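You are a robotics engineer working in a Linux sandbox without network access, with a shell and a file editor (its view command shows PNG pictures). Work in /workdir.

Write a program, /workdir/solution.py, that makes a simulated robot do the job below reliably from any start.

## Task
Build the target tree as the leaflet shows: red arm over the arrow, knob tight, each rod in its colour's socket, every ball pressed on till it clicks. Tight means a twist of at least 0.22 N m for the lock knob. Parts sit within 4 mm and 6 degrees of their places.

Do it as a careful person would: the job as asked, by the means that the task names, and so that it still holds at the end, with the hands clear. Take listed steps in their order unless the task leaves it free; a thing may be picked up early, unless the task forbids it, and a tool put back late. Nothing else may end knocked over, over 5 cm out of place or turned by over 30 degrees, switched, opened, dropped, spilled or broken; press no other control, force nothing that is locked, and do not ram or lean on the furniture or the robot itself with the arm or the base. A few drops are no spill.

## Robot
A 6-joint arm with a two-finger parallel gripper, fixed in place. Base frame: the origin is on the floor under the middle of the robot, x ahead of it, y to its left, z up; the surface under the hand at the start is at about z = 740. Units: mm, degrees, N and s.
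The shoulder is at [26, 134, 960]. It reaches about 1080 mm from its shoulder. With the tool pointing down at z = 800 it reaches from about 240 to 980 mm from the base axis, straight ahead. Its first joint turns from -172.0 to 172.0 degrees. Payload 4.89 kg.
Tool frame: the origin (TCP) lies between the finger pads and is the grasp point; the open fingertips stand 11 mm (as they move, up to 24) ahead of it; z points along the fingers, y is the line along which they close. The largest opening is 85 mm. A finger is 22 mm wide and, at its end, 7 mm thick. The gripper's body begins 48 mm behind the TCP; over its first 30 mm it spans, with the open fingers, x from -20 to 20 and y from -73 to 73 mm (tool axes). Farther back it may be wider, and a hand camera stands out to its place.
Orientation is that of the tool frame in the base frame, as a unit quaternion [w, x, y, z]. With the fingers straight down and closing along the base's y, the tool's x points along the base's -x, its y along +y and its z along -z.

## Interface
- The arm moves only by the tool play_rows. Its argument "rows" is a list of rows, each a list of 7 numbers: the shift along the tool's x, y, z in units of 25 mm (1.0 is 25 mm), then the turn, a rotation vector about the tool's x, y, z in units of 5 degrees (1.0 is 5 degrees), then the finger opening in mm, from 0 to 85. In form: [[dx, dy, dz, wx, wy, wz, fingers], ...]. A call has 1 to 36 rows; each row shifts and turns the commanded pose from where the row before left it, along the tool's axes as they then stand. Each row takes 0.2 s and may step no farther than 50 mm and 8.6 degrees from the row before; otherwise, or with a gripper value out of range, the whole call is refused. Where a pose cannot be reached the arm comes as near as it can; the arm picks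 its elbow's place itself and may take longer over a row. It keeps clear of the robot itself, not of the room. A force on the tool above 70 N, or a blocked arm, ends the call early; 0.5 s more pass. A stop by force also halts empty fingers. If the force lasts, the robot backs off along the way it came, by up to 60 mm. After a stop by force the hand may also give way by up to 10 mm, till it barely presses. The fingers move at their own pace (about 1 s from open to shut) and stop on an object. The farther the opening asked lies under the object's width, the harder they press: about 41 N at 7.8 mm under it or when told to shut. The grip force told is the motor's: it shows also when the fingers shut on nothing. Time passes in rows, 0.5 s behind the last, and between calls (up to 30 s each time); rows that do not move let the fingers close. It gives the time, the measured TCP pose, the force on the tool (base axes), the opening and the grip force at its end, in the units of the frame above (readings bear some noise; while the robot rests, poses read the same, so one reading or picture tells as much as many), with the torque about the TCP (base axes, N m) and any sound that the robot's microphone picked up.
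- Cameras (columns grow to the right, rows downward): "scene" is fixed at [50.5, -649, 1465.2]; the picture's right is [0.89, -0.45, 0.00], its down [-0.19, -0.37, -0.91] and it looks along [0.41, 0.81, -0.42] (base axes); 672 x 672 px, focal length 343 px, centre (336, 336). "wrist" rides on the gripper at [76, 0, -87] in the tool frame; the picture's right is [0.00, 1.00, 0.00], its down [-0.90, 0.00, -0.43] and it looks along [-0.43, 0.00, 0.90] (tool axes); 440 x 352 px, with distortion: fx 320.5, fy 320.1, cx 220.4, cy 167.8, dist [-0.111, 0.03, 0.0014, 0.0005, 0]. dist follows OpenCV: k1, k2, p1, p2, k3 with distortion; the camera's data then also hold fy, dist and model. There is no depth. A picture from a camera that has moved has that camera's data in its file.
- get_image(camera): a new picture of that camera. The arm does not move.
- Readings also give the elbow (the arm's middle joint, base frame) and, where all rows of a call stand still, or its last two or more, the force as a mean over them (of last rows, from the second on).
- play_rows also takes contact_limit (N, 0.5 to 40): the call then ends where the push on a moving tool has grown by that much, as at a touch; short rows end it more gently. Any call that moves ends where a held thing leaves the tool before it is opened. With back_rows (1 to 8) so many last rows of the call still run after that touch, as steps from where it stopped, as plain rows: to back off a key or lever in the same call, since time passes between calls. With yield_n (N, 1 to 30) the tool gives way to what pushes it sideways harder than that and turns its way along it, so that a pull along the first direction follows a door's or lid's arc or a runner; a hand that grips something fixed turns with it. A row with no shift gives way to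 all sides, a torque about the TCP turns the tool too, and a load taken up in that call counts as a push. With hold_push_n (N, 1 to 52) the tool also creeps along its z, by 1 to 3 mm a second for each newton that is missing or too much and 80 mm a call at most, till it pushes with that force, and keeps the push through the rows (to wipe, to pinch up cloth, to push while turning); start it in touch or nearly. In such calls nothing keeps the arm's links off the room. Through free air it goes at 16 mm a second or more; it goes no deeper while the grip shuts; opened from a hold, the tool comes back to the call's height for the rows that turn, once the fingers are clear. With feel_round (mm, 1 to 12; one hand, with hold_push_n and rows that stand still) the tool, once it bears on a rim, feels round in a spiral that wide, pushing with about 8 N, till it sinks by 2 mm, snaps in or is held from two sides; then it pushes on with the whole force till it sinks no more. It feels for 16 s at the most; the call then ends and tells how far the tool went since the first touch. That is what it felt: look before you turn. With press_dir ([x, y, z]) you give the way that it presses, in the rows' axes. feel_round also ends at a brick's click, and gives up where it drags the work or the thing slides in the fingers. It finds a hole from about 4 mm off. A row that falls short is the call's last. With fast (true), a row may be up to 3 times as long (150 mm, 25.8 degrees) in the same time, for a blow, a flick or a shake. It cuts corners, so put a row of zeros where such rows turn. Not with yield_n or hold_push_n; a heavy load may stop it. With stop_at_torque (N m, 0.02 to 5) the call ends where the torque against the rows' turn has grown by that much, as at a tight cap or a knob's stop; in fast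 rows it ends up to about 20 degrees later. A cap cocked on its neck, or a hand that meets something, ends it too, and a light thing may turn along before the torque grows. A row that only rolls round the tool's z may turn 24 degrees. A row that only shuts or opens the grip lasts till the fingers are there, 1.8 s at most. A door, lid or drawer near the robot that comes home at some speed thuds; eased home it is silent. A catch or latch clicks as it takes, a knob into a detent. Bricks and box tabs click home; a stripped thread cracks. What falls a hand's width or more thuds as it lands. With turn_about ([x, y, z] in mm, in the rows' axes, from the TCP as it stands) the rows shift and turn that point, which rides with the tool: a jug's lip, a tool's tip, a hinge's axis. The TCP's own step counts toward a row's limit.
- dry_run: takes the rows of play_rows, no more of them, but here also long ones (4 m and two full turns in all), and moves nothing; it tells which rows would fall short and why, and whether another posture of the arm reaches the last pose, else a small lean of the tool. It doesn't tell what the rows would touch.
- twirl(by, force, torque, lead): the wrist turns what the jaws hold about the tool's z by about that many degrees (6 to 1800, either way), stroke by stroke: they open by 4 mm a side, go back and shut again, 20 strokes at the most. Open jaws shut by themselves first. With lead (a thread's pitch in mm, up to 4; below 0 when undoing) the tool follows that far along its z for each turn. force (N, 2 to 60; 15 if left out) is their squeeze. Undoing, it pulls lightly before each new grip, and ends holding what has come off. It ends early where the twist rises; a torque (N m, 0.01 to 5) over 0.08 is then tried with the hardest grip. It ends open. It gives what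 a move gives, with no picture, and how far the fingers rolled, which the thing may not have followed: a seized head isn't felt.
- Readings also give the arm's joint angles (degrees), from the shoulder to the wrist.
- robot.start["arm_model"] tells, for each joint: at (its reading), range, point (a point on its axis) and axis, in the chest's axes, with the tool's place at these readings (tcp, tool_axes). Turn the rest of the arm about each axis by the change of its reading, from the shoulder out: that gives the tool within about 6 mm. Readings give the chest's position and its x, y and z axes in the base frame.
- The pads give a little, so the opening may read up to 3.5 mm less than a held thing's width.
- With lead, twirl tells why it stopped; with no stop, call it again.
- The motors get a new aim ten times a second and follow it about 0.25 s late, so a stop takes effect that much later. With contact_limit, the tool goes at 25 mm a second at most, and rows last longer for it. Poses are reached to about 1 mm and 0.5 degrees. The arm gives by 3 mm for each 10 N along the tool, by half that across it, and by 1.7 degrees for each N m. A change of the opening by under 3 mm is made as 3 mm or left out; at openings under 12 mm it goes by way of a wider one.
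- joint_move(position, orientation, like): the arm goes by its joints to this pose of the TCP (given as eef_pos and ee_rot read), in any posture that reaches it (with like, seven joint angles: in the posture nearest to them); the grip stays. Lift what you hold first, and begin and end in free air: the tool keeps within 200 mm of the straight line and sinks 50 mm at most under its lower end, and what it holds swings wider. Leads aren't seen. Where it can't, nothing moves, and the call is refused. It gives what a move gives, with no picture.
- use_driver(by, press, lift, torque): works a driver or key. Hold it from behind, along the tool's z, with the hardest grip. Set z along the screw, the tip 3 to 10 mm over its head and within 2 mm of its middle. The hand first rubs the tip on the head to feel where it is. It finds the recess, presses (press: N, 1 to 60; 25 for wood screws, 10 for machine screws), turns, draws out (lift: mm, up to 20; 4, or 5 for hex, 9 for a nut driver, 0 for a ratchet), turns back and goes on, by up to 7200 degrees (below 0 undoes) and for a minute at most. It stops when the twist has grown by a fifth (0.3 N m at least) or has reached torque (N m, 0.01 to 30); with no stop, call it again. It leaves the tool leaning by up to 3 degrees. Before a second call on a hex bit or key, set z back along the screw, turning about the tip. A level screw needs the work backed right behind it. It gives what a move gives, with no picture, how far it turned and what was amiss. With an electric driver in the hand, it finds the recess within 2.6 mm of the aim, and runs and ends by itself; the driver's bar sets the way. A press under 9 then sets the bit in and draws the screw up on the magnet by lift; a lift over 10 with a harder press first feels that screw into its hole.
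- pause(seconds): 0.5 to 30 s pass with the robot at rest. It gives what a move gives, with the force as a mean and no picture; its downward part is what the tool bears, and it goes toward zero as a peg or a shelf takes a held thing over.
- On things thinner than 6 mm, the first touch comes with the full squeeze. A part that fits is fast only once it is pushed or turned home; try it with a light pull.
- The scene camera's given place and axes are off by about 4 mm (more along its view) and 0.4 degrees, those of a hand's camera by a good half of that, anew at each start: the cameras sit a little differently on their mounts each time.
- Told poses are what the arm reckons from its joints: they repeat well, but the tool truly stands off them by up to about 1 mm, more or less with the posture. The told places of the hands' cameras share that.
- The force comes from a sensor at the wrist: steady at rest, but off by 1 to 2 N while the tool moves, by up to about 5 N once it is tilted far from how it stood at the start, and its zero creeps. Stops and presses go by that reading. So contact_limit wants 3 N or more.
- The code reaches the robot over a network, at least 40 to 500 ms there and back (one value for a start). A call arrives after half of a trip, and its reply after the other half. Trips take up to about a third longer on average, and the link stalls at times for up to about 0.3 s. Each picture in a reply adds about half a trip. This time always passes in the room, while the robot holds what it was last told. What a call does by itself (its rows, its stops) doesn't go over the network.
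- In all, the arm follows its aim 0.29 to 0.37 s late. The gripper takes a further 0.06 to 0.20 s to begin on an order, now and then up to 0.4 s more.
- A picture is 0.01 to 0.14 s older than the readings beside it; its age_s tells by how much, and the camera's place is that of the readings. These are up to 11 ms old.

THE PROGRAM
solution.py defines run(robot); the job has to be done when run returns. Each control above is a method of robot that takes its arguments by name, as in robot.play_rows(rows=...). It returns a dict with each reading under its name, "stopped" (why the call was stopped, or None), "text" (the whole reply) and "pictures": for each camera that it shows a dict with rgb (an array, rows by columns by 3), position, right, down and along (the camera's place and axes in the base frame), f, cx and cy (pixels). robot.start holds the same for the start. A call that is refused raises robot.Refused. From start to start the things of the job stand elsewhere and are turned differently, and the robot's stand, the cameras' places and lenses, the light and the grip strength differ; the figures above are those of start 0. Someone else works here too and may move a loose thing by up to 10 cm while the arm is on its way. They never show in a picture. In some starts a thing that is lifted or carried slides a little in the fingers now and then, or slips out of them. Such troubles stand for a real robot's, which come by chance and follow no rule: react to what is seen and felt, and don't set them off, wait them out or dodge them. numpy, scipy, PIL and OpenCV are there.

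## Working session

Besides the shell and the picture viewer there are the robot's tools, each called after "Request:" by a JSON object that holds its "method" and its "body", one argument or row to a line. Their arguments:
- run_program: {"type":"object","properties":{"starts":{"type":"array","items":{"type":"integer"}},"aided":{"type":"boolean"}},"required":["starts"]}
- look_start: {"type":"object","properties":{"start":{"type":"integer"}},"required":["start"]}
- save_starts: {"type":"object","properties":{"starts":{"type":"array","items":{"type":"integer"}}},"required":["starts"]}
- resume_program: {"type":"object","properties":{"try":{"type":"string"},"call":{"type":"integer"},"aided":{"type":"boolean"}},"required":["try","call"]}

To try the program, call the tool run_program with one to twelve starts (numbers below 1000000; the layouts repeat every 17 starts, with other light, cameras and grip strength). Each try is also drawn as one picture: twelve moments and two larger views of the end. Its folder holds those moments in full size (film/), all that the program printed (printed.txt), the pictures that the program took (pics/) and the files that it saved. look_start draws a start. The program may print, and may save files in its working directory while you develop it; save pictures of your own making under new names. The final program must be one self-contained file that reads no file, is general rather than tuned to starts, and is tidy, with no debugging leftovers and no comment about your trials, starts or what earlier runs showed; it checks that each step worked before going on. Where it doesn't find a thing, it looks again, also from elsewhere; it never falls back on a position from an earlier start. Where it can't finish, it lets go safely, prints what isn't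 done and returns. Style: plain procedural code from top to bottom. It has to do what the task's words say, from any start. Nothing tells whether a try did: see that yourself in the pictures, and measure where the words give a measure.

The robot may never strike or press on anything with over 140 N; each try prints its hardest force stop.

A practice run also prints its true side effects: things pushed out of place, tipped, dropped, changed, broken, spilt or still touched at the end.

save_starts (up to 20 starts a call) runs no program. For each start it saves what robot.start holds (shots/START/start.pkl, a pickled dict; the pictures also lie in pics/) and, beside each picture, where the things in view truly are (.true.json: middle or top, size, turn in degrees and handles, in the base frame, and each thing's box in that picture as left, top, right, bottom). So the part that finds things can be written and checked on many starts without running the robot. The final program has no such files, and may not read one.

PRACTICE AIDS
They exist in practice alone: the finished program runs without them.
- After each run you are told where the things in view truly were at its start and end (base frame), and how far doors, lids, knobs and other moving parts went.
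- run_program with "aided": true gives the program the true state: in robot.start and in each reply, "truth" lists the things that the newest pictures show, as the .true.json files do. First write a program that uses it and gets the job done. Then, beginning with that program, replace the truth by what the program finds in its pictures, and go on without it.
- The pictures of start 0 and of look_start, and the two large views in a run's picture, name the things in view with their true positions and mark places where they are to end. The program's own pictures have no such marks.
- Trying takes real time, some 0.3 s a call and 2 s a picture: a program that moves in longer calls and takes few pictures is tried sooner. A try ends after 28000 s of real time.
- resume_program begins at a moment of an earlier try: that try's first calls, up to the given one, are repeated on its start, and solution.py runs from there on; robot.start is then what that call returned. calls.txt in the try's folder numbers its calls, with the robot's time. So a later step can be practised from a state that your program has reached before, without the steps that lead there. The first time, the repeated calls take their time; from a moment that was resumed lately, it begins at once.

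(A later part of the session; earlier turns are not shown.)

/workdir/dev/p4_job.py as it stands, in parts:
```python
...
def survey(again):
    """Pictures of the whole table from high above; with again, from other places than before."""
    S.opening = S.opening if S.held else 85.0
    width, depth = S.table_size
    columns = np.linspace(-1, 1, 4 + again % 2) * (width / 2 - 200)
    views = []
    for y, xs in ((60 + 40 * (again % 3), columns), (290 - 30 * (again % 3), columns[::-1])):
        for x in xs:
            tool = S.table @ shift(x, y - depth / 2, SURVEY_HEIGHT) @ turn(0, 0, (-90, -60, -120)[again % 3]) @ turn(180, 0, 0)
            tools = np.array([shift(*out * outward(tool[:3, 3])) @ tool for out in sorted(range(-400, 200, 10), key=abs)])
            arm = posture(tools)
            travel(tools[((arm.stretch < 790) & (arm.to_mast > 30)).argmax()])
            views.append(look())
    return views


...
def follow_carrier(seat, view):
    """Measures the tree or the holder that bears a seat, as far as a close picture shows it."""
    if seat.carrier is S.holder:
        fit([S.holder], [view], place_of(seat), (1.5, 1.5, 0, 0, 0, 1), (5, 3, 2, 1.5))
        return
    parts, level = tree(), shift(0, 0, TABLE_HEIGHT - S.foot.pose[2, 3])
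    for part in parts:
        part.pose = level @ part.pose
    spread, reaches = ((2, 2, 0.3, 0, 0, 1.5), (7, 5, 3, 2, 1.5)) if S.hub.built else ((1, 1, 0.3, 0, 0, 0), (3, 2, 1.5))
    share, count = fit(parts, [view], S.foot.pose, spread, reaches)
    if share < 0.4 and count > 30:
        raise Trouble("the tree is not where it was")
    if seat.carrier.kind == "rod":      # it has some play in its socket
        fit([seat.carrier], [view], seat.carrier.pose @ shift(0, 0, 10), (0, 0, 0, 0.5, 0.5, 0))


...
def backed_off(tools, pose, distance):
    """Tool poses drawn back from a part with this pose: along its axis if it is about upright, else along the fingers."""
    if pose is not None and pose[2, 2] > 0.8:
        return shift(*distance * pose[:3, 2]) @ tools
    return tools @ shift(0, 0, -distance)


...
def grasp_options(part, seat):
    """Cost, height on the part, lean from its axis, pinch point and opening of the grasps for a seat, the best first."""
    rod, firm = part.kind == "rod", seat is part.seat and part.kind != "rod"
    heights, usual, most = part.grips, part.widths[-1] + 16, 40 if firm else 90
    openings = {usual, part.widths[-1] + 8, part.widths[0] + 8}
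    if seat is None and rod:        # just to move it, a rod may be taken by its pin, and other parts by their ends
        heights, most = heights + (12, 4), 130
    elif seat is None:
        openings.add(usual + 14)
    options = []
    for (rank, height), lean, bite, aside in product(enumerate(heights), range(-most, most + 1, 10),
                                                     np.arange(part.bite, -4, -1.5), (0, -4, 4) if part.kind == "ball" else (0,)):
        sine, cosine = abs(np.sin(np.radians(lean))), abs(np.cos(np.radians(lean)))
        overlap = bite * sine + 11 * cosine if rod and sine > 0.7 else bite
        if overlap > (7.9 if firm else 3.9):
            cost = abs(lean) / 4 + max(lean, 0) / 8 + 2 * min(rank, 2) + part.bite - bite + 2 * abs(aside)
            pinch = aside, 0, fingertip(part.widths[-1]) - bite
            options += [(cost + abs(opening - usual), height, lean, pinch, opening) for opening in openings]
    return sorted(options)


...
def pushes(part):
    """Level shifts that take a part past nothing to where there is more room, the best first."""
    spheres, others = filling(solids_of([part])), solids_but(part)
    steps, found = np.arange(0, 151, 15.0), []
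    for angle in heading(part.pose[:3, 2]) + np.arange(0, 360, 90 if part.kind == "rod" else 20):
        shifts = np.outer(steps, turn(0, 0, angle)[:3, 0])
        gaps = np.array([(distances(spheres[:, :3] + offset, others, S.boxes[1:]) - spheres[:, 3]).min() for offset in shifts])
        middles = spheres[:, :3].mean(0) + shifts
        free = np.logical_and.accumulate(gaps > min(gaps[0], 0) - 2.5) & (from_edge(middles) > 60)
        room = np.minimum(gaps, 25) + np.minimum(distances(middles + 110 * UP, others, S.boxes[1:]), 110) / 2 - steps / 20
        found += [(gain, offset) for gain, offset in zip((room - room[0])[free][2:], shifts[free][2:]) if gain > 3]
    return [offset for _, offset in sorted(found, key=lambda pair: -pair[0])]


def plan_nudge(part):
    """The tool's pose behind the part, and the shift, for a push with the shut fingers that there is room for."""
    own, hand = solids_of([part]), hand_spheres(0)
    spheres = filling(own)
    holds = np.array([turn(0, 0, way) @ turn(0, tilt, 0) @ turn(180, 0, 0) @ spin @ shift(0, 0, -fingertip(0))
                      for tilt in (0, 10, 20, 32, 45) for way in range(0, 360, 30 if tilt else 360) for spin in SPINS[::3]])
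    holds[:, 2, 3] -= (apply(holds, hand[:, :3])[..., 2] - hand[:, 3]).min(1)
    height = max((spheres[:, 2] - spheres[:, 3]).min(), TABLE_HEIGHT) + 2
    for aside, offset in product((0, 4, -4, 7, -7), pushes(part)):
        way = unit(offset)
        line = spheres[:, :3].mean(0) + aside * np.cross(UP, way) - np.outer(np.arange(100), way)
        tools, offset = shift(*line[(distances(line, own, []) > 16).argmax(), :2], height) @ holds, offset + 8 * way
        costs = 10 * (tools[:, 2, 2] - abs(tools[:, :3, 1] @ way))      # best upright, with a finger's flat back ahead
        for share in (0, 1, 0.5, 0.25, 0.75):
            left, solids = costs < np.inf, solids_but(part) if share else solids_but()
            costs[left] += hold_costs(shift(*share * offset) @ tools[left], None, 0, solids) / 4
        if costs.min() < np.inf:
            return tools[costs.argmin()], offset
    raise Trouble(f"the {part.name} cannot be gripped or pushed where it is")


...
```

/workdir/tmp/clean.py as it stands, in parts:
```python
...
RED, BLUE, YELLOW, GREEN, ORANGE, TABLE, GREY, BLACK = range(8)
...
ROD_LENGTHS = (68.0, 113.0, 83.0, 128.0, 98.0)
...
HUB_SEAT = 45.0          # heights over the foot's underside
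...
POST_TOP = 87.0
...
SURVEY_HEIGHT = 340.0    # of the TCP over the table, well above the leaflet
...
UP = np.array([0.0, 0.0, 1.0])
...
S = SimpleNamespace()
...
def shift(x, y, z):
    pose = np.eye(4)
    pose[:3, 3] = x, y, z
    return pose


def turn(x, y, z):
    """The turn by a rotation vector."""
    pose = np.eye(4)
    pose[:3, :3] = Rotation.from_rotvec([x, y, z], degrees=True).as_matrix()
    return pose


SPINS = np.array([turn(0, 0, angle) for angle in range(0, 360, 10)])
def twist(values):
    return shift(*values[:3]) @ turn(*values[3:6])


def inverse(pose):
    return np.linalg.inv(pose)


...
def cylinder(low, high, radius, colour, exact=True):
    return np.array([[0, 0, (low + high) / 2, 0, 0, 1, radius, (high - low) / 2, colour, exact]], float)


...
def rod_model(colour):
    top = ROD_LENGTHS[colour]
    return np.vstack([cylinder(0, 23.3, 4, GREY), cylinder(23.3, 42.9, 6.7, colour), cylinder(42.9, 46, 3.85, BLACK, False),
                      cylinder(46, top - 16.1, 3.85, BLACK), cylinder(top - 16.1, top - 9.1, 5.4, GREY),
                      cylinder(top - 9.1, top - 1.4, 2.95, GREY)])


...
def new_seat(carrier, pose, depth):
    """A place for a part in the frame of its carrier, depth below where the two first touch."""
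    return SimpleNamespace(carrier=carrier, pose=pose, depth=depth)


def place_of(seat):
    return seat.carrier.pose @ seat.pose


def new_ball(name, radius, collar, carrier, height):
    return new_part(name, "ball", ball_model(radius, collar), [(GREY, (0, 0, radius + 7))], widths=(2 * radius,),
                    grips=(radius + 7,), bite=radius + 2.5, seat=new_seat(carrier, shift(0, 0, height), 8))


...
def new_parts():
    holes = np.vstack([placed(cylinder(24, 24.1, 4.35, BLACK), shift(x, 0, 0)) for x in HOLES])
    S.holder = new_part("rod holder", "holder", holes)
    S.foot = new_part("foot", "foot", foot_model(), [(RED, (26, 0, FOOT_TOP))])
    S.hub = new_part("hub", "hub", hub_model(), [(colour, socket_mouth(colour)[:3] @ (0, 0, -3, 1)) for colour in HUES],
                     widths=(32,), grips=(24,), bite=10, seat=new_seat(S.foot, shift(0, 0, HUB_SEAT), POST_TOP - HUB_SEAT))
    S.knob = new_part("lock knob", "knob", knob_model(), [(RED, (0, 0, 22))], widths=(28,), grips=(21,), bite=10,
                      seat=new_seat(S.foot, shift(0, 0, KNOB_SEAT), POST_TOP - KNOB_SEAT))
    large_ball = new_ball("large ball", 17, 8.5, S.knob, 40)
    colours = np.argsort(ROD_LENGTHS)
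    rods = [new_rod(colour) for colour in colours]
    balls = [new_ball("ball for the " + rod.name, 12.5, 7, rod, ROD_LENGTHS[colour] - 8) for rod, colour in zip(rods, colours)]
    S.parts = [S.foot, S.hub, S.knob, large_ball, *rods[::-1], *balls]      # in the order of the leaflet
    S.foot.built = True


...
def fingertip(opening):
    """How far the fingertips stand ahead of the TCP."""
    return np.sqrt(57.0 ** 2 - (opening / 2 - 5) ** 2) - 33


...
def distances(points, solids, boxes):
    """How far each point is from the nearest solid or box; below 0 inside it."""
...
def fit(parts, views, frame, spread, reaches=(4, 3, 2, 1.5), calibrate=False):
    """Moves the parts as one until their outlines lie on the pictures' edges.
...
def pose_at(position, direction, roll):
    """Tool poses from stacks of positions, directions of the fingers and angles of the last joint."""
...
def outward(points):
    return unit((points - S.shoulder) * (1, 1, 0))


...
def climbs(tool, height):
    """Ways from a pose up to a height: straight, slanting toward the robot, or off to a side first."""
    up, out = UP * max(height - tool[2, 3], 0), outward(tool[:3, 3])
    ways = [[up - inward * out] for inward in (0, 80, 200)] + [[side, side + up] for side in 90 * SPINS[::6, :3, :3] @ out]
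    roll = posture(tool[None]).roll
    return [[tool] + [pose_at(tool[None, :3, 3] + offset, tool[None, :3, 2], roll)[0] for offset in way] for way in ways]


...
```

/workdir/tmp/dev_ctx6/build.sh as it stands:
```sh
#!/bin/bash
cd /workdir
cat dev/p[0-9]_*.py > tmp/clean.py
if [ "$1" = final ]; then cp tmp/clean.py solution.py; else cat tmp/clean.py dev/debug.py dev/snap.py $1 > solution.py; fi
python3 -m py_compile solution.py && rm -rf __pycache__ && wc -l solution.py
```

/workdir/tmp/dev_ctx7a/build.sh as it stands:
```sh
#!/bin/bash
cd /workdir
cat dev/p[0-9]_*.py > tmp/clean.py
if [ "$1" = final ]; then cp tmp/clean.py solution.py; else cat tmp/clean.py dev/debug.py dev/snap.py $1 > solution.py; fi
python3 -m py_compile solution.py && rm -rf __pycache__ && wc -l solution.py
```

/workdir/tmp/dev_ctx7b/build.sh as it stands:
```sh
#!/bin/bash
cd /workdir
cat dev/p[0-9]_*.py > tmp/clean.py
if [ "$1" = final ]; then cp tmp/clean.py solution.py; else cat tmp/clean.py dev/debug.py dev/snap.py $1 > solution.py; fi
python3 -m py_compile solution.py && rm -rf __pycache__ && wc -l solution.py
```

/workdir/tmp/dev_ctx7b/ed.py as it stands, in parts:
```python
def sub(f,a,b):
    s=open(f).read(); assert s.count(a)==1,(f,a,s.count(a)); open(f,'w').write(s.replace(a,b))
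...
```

```bash
cd /workdir && sed -n 331,630p dev/p4_job.py
```

```text
# ---------------------------------------------------------------- setting down

def height_over(part, seat):
    return (inverse(place_of(seat)) @ part.pose)[2, 3]


def engaged(part, seat):
    """Whether the part has got past the rim of its seat."""
    off = step_between(place_of(seat), part.pose)
    return length(off[:2]) < 6 and off[2] < seat.depth - {"knob": 1.5, "ball": 3.5}.get(part.kind, 6)


def line_up(part, seat):
    """Brings the held part just over a seat, measuring both in the same pictures; gives its pose when seated."""
    costs = seat_costs(part, seat, inverse(part.in_hand))
    spin = np.eye(4) if seat is S.hub.seat else SPINS[costs.argmin()]
    if costs.min() == np.inf:
        raise Trouble(f"there is no room to set the {part.name} down as it is held")

    def hover(gap):
        return place_of(seat) @ spin @ shift(0, 0, seat.depth + gap) @ inverse(part.in_hand)

    travel(hover(35))
    for count in range(5):
        view = look()
        follow_held(view)
        follow_carrier(seat, view)
        off = step_between(hover(6) @ part.in_hand, part.pose)
        if count and length(off[:2]) < 0.8 and length(off[3:5]) < 1.5:
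            break
        if not straight(hover(6), contact_limit=8):
            draw_back(place_of(seat), 20)
            raise Trouble(f"the {part.name} touched something on its way to its seat")
    return place_of(seat) @ spin


def lower(part, seat):
    """Lowers the part along the seat's axis till it touches."""
    straight(shift(*-(height_over(part, seat) + 6) * place_of(seat)[:3, 2]) @ S.tool, stride=2, contact_limit=4)


def draw_back(place, distance):
    straight(shift(*distance * place[:3, 2]) @ S.tool, stride=10)


def engage(part, seat):
    """Sets the held part on its post or stud, or into its hole."""
    for attempt in range(3):
        seated = line_up(part, seat)
        straight(seated @ shift(0, 0, -4) @ inverse(part.in_hand), stride=2, contact_limit=4)
        if not engaged(part, seat):
            press(-seated[:3, 2], 6, 6)
        if not engaged(part, seat) and attempt:
            press(-seated[:3, 2], 8, 4, feel_round=3)
        if engaged(part, seat):
            return
        draw_back(seated, 15)
    raise Trouble(f"the {part.name} did not find its seat")


def wiggle(seat):
    """Circles and turns the held part a little while pressing it lightly onto its seat."""
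    place = place_of(seat)
    poses = [place @ twist((1.3 * np.sin(a / 4) * np.cos(a), 1.3 * np.sin(a / 4) * np.sin(a), 0, 0, 0, 2 * np.sin(a / 2)))
             @ inverse(place) @ S.tool for a in np.linspace(0, 4 * np.pi, 21)]
    play([step_between(a, b) for a, b in zip(poses, poses[1:])], hold_push_n=5,
         press_dir=(-place[:3, 2] @ S.tool[:3, :3]).tolist())


def push_home(part, seat):
    """Pushes a hub or a rod down as far as it goes, gently; tells if that is home."""
    for _ in range(5):
        if height_over(part, seat) > 2:
            lower(part, seat)
        before = height_over(part, seat)
        press(-place_of(seat)[:3, 2], 8, 6)
        height = height_over(part, seat)
        if height < 2 or before - 1 < height < 6:
            return True
        if before - 1 < height:
            wiggle(seat)
    return False


def square_up(hub):
    """Turns the seated hub to the middle of the play that its key has, right over the arrow."""
    follow_held(look())
    off = step_between(place_of(hub.seat), hub.pose)[5]
    if abs(off) > 1:
        straight(hub.pose @ turn(0, 0, -off) @ inverse(hub.in_hand), stop_at_torque=0.3)


def click_home(ball):
    """Presses a ball harder and harder till it clicks; tells if it did."""
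    for force in (12, 18, 26, 34):
        if not ball.clicked:
            press(-place_of(ball.seat)[:3, 2], force, 8)
    return ball.clicked


def release(part, away):
    """Takes the push off and opens the fingers."""
    press(-away, 1.5, 6)
    S.held = None
    set_fingers(max(part.widths[-1], S.reading["opening"]) + 10)


def clear_spot(part):
    """A spot with much room round it, close to the part, in easy reach and far from the tree and the table's edge."""
    x, y = S.table_size / 2 - 90
    grid = np.array(list(product(np.arange(-x, x, 25), np.arange(-y, y, 25), [0])))
    points = apply(S.table, grid)
    room = np.minimum(distances(points + 30 * UP, solids_but(part), S.boxes[1:]), 110)
    costs = (length(points - part.pose[:3, 3]) / 6 - room + 1e3 * (room < 20)
             + np.maximum(300 - length(points - S.foot.pose[:3, 3]), 0) / 2
             + np.maximum(abs(reach_of(points) - 560) - 110, 0) / 1.5
             + np.maximum(abs(grid[:, :2]) - S.table_size / 2 + 220, 0).sum(1) / 4)
    return shift(*points[costs.argmin()])


def free_hole(part):
    """For a rod, a seat in the holder."""
    if part.kind != "rod" or S.holder.pose is None:
        return None
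    holes = np.array([(x, 0, part.stands_at) for x in HOLES])
    room = distances(apply(S.holder.pose, holes) + 30 * UP, solids_but(part), [])
    return new_seat(S.holder, shift(*holes[room.argmax()]), PIN_LENGTH)


def over_clear_spot(part):
    """The tool's pose that sets the held part on a clear spot of the table: a rod flat, others as upright as may be."""
    spot, slant = clear_spot(part), 90 * (part.kind == "rod")
    pitches = [turn(180, 0, 0) @ turn(0, angle, 0) for angle in range(-80, 81, 5)]
    for tool in sorted(pitches, key=lambda tool: abs(angle_between((tool @ part.in_hand)[:3, 2], UP) - slant)):
        solids = placed(part.model, tool @ part.in_hand)
        lows = solids[:, 2] - solids[:, 7] * abs(solids[:, 5]) - solids[:, 6] * np.sqrt(abs(1 - solids[:, 5] ** 2))
        tools = spot @ SPINS @ inverse(shift(*solids[:, :2].mean(0), lows.min() - 1)) @ tool
        costs = hold_costs(tools, spot, part.widths[-1] + 10, solids_but(part))
        if costs.min() < np.inf:
            break
    toward_robot = -(tools @ part.in_hand)[:, :3, 2] @ outward(spot[:3, 3])      # its top, for the next grasp
    return tools[(costs - 10 * toward_robot).argmin()]


def put_down(part):
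    """Stands a held rod in the holder, if it can go there. Else it sets the held part on the table."""
    hole = free_hole(part)
    if hole and seat_costs(part, hole, inverse(part.in_hand)).min() < np.inf:
        engage(part, hole)
        push_home(part, hole)
    else:
        travel(shift(0, 0, 25) @ over_clear_spot(part))
        straight(shift(0, 0, -40) @ S.tool, stride=3, contact_limit=4)
    release(part, UP)
    S.spilt = True
    draw_back(np.eye(4), 60)


# ---------------------------------------------------------------- mounting

def tighten(knob):
    """Turns the knob onto its thread while pushing lightly, then twirls it tight."""
    room, down = min(160 - posture(S.tool[None]).roll[0], 280), -knob.in_hand[:3, 2]
    play([np.r_[0, 0, 0, 8 * down]] * int(room / 8), hold_push_n=6, press_dir=down.tolist(),
         turn_about=knob.in_hand[:3, 3].tolist(), stop_at_torque=KNOB_TORQUE)
    height = TABLE_HEIGHT + POST_TOP - 4 + knob.grips[0] + fingertip(knob.widths[0]) - knob.bite
    release(knob, UP)
    straight(pose_at(np.r_[S.foot.pose[:2, 3], height][None], -UP[None], posture(S.tool[None]).roll)[0])
    for _ in range(4):
        reply = note(S.robot.twirl(by=1440, force=15, lead=1.25, torque=KNOB_TORQUE))
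        if reply["stopped"]:
            break
    S.opening = reply["opening"]
    if "twist" not in (reply["stopped"] or ""):
        knob.pose, S.spilt = None, True
        raise Trouble("the knob did not get tight")


def in_place(part, view):
    """Whether a picture shows a mounted part on its seat. If so, it is placed by that picture."""
    known = part.pose
    spread = {"hub": (0.3, 0.3, 0.3, 0, 0, 3), "rod": (0, 0, 1, 0.5, 0.5, 0)}.get(part.kind, (0.3, 0.3, 1, 0, 0, 0))
    share = fit([part], [view], known @ shift(0, 0, 10), spread)[0]
    off = step_between(place_of(part.seat), part.pose)
    if shows(part, view, share) and length(off[:3]) < 3 and (part is not S.hub or abs(off[5]) < 5):
        part.pose = part.pose @ shift(0, 0, -off[2])
        return True
    part.pose = known
    return False


def inspect(parts):
    """Looks at the tree from several sides till each of these parts has been seen in its place."""
    for height in (130, 190):
        for view in look_round(S.foot.pose[:3, 3] + 100 * UP, height):
            follow_carrier(S.hub.seat, view)
            parts = [part for part in parts if not in_place(part, view)]
        if not parts:
            return
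    for part in parts:
        part.built, part.pose, S.spilt = False, None, True
    raise Trouble("not seen on the tree: " + ", ".join(part.name for part in parts))


def mount(part):
    seat = part.seat
    if not engaged(part, seat):
        engage(part, seat)
    if part.kind == "knob":
        tighten(part)
    else:
        if not (click_home(part) if part.kind == "ball" else push_home(part, seat)):
            draw_back(place_of(seat), seat.depth + 15)
            raise Trouble(f"the {part.name} did not go home")
        if part is S.hub:
            square_up(part)
        release(part, place_of(seat)[:3, 2])
    part.pose, part.built = place_of(seat), True
    draw_back(part.pose, 60)
    if part.kind == "rod":      # its weight leans it outward in its socket
        part.pose = part.pose @ shift(0, 0, 10) @ turn(0, 1, 0) @ shift(0, 0, -10)
    view = look()
    follow_carrier(seat, view)
    if not in_place(part, view):
        inspect([part])


# ---------------------------------------------------------------- the job

def begin(robot):
    vars(S).clear()
    S.robot, S.held, S.opening, S.gain, S.hand_eye = robot, None, 85.0, None, np.eye(4)
    S.table, S.calibrated, S.spilt, S.done = None, False, False, False
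    S.shoulder = np.add(robot.start["chest position"], robot.start["arm_model"]["point"][0])
    note(robot.start)
    new_parts()


def succeeds(step, *arguments):
    """Does a step. If it fails, says why and lifts the hand off whatever it is at."""
    try:
        step(*arguments)
        return True
    except (Trouble, S.robot.Refused) as trouble:
        print(trouble)
    try:
        straight(shift(0, 0, 40) @ S.tool, stride=8, contact_limit=15)
    except (Trouble, S.robot.Refused) as trouble:
        print(trouble)
    return False


def advance(failures):
    """Does the next step of the leaflet, or the last look. After a failure, it first looks where things are now."""
    if S.table is None:
        straight(shift(0, 0, max(TABLE_HEIGHT + SURVEY_HEIGHT - S.tool[2, 3], 0)) @ S.tool, stride=40)
        find_table(S.robot.get_image(camera="scene")["pictures"]["scene"])
        S.boxes = room_boxes()
    due = [part for part in S.parts if not part.built]
    if not due:
        if failures:
            find_tree(survey(failures))
        inspect([part for part in S.parts if part.kind == "ball"])      # they rest on all the other parts
        S.done = True
        return
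    part, rods = S.held or due[0], [part for part in due if part.kind == "rod"]
    if part.kind == "rod" and not S.held:       # they may go on in any order, so a troublesome one can wait
        part = rods[failures // 2 % len(rods)]
    if S.held and failures % 2:
        find_tree(look_round(S.foot.pose[:3, 3], 260) if failures < 3 else survey(failures))
        if not S.hub.built:
            measure_foot(failures)
    else:
        if S.held:
            put_down(part)
        if failures or part.pose is None:
            locate(part, failures)
        take(part)
    mount(part)


def run(robot):
    begin(robot)
    failures, most = 0, len(tree())
    while not S.done and failures < ATTEMPTS:
        succeeds(advance, failures)
        failures = 0 if len(tree()) > most else failures + 1
        most = max(most, len(tree()))
    for _ in range(2):
        if S.held and not succeeds(put_down, S.held):
            S.holder.pose = None
    succeeds(straight, shift(0, 0, 60) @ S.tool)
    if not S.done:
        print("Not done:", ", ".join(part.name for part in S.parts if not part.built) or "the last look at the tree")
```

```bash
cd /workdir && awk 'length>120 {print FILENAME": "FNR": "length}' dev/p[1-4]*.py; cat dev/ed.py
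```

```text
dev/p1_model.py: 163: 124
dev/p1_model.py: 210: 123
dev/p1_model.py: 216: 127
dev/p3_motion.py: 91: 123
dev/p3_motion.py: 93: 121
dev/p4_job.py: 22: 127
dev/p4_job.py: 23: 122
dev/p4_job.py: 131: 121
dev/p4_job.py: 156: 122
dev/p4_job.py: 185: 121
dev/p4_job.py: 195: 130
dev/p4_job.py: 276: 127
dev/p4_job.py: 279: 122
dev/p4_job.py: 289: 124
dev/p4_job.py: 396: 122
def sub(f,a,b):
    s=open(f).read(); assert s.count(a)==1,(f,a,s.count(a)); open(f,'w').write(s.replace(a,b))
def between(f,a,b,new):
    s=open(f).read(); i=s.index(a); j=s.index(b,i); open(f,'w').write(s[:i]+new+s[j:])
m,v,mo,j=('dev/p1_model.py','dev/p2_vision.py','dev/p3_motion.py','dev/p4_job.py')
```

```bash
cd /workdir && cp -r dev tmp/dev_ctx8 && python3 - <<'EOF'
exec(open('dev/ed.py').read())
sub(m,"""    return np.vstack([cylinder(0, 23.3, 4, GREY), cylinder(23.3, 42.9, 6.7, colour), cylinder(42.9, 46, 3.85, BLACK, False),
                      cylinder(46, top - 16.1, 3.85, BLACK), cylinder(top - 16.1, top - 9.1, 5.4, GREY),
                      cylinder(top - 9.1, top - 1.4, 2.95, GREY)])""",
"""    return np.vstack([cylinder(0, 23.3, 4, GREY), cylinder(23.3, 42.9, 6.7, colour),
                      cylinder(42.9, 46, 3.85, BLACK, False), cylinder(46, top - 16.1, 3.85, BLACK),
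                      cylinder(top - 16.1, top - 9.1, 5.4, GREY), cylinder(top - 9.1, top - 1.4, 2.95, GREY)])""")
sub(m,"""                     widths=(32,), grips=(24,), bite=10, seat=new_seat(S.foot, shift(0, 0, HUB_SEAT), POST_TOP - HUB_SEAT))""",
"""                     widths=(32,), grips=(24,), bite=10,
                     seat=new_seat(S.foot, shift(0, 0, HUB_SEAT), POST_TOP - HUB_SEAT))""")
sub(m,"""    balls = [new_ball("ball for the " + rod.name, 12.5, 7, rod, ROD_LENGTHS[colour] - 8) for rod, colour in zip(rods, colours)]""",
"""    balls = [new_ball("ball for the " + rod.name, 12.5, 7, rod, ROD_LENGTHS[colour] - 8)
             for rod, colour in zip(rods, colours)]""")
sub(mo,"""    ways = [[up - inward * out] for inward in (0, 80, 200)] + [[side, side + up] for side in 90 * SPINS[::6, :3, :3] @ out]
""","""    ways = [[up - inward * out] for inward in (0, 80, 200)]
    ways += [[side, side + up] for side in 90 * SPINS[::6, :3, :3] @ out]
""")
sub(mo,"""    return [[tool] + [pose_at(tool[None, :3, 3] + offset, tool[None, :3, 2], roll)[0] for offset in way] for way in ways]""",
"""    return [[tool] + [pose_at(tool[None, :3, 3] + step, tool[None, :3, 2], roll)[0] for step in way] for way in ways]""")
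sub(j,"""    views = []
    for y, xs in ((60 + 40 * (again % 3), columns), (290 - 30 * (again % 3), columns[::-1])):
        for x in xs:
            tool = S.table @ shift(x, y - depth / 2, SURVEY_HEIGHT) @ turn(0, 0, (-90, -60, -120)[again % 3]) @ turn(180, 0, 0)
            tools = np.array([shift(*out * outward(tool[:3, 3])) @ tool for out in sorted(range(-400, 200, 10), key=abs)])
""","""    downward, views = turn(0, 0, (-90, -60, -120)[again % 3]) @ turn(180, 0, 0), []
    for y, xs in ((60 + 40 * (again % 3), columns), (290 - 30 * (again % 3), columns[::-1])):
        for x in xs:
            tool = S.table @ shift(x, y - depth / 2, SURVEY_HEIGHT) @ downward
            out = outward(tool[:3, 3])
            tools = np.array([shift(*step * out) @ tool for step in sorted(range(-400, 200, 10), key=abs)])
""")
sub(j,"""    spread, reaches = ((2, 2, 0.3, 0, 0, 1.5), (7, 5, 3, 2, 1.5)) if S.hub.built else ((1, 1, 0.3, 0, 0, 0), (3, 2, 1.5))
    share, count = fit(parts, [view], S.foot.pose, spread, reaches)
""","""    if S.hub.built:
        share, count = fit(parts, [view], S.foot.pose, (2, 2, 0.3, 0, 0, 1.5), (7, 5, 3, 2, 1.5))
    else:
        share, count = fit(parts, [view], S.foot.pose, (1, 1, 0.3, 0, 0, 0), (3, 2, 1.5))
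""")
sub(j,'''"""Tool poses drawn back from a part with this pose: along its axis if it is about upright, else along the fingers."""''',
'''"""Tool poses drawn back from a part with this pose: along its axis if about upright, else along the fingers."""''')
sub(j,'''"""Cost, height on the part, lean from its axis, pinch point and opening of the grasps for a seat, the best first."""''',
'''"""The grasps for a seat, the best first: cost, height on the part, lean from its axis, pinch point, opening."""''')
sub(j,"""    options = []
    for (rank, height), lean, bite, aside in product(enumerate(heights), range(-most, most + 1, 10),
                                                     np.arange(part.bite, -4, -1.5), (0, -4, 4) if part.kind == "ball" else (0,)):
""","""    leans, bites = range(-most, most + 1, 10), np.arange(part.bite, -4, -1.5)
    asides, options = (0, -4, 4) if part.kind == "ball" else (0,), []
    for (rank, height), lean, bite, aside in product(enumerate(heights), leans, bites, asides):
""")
sub(j,"""        gaps = np.array([(distances(spheres[:, :3] + offset, others, S.boxes[1:]) - spheres[:, 3]).min() for offset in shifts])
""","""        gaps = np.array([(distances(spheres[:, :3] + offset, others, S.boxes[1:]) - spheres[:, 3]).min()
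                         for offset in shifts])
""")
sub(j,"""        room = np.minimum(gaps, 25) + np.minimum(distances(middles + 110 * UP, others, S.boxes[1:]), 110) / 2 - steps / 20
""","""        headroom = distances(middles + 110 * UP, others, S.boxes[1:])
        room = np.minimum(gaps, 25) + np.minimum(headroom, 110) / 2 - steps / 20
""")
sub(j,"""    holds = np.array([turn(0, 0, way) @ turn(0, tilt, 0) @ turn(180, 0, 0) @ spin @ shift(0, 0, -fingertip(0))
                      for tilt in (0, 10, 20, 32, 45) for way in range(0, 360, 30 if tilt else 360) for spin in SPINS[::3]])
""","""    holds = np.array([turn(0, 0, way) @ turn(0, tilt, 0) @ turn(180, 0, 0) @ spin @ shift(0, 0, -fingertip(0))
                      for tilt in (0, 10, 20, 32, 45) for way in range(0, 360, 30 if tilt else 360)
                      for spin in SPINS[::3]])
""")
EOF
awk 'length>120 {print FILENAME": "FNR": "length": "$0}' dev/p[1-4]*.py; dev/build.sh
```

```text
dev/p4_job.py: 402: 122:     poses = [place @ twist((1.3 * np.sin(a / 4) * np.cos(a), 1.3 * np.sin(a / 4) * np.sin(a), 0, 0, 0, 2 * np.sin(a / 2)))
1627 solution.py
```

```bash
cd /workdir && python3 - <<'EOF'
exec(open('dev/ed.py').read())
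sub(j,"""    place = place_of(seat)
    poses = [place @ twist((1.3 * np.sin(a / 4) * np.cos(a), 1.3 * np.sin(a / 4) * np.sin(a), 0, 0, 0, 2 * np.sin(a / 2)))
             @ inverse(place) @ S.tool for a in np.linspace(0, 4 * np.pi, 21)]
""","""    place, angles = place_of(seat), np.linspace(0, 4 * np.pi, 21)
    poses = [place @ twist((radius * np.cos(a), radius * np.sin(a), 0, 0, 0, 2 * np.sin(a / 2)))
             @ inverse(place) @ S.tool for a, radius in zip(angles, 1.3 * np.sin(angles / 4))]
""")
EOF
awk 'length>120 {print FILENAME": "FNR": "length": "$0}' dev/p[1-4]*.py; dev/build.sh; OMP_NUM_THREADS=1 timeout 500 python3 tmp/dbg.py 0 2>&1 | tail -8
```

```text
1627 solution.py
24 hu:-0,b10,c0 lo:-0,b10,c1 la:0,b20,c0 gr:-10,b12,c0 bl:-0,b12,c0 or:-20,b12,c2 ye:0,b12,c0 re:0,b12,c0 ba:-30,b14,c0 ba:0,b15,c0 ba:-30,b14,c1 ba:-0,b15,c0 ba:-20,b15,c0 12s
25 hu:0,b10,c0 lo:0,b10,c1 la:0,b20,c0 gr:-10,b12,c0 bl:-0,b12,c0 or:0,b12,c0 ye:0,b12,c1 re:-0,b12,c0 ba:0,b15,c0 ba:-10,b15,c0 ba:0,b15,c0 ba:-0,b15,c0 ba:-20,b15,c0 6s
26 hu:0,b10,c0 lo:0,b10,c1 la:-0,b20,c0 gr:0,b12,c0 bl:-10,b12,c0 or:0,b12,c0 ye:0,b12,c0 re:0,b12,c0 ba:0,b15,c0 ba:0,b15,c0 ba:-10,b15,c0 ba:0,b15,c0 ba:-30,b14,c0 7s
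28 hu:0,b10,c0 lo:0,b10,c1 la:0,b20,c0 gr:0,b12,c0 bl:0,b12,c0 or:0,b12,c0 ye:0,b12,c0 re:0,b12,c0 ba:0,b15,c0 ba:0,b15,c0 ba:-0,b15,c0 ba:-10,b15,c0 ba:-30,b14,c1 6s
29 hu:-0,b10,c0 lo:-0,b10,c1 la:-10,b20,c0 gr:0,b12,c0 bl:-20,b12,c1 or:0,b12,c0 ye:0,b12,c0 re:0,b12,c0 ba:0,b15,c0 ba:0,b15,c0 ba:0,b15,c0 ba:-30,b14,c1 ba:0,b15,c0 8s
31 hu:-0,b10,c0 lo:-0,b10,c1 la:-40,b16,c0 gr:0,b12,c0 bl:-30,b12,c0 or:-10,b12,c0 ye:0,b12,c0 re:0,b12,c0 ba:-10,b15,c0 ba:-0,b15,c0 ba:0,b15,c0 ba:-40,b14,c0 ba:0,b15,c0 10s
32 hu:-0,b10,c0 lo:0,b10,c1 la:-0,b20,c0 gr:0,b12,c0 bl:-30,b12,c0 or:0,b12,c0 ye:0,b12,c0 re:-10,b12,c2 ba:-20,b15,c0 ba:0,b15,c0 ba:-0,b15,c0 ba:-30,b14,c2 ba:-20,b15,c0 12s
33 hu:0,b10,c0 lo:0,b10,c1 la:0,b20,c0 gr:0,b12,c0 bl:0,b12,c0 or:0,b12,c0 ye:0,b12,c0 re:-20,b12,c2 ba:-20,b15,c2 ba:0,b15,c0 ba:0,b15,c0 ba:-0,b15,c0 ba:-0,b15,c0 14s
```

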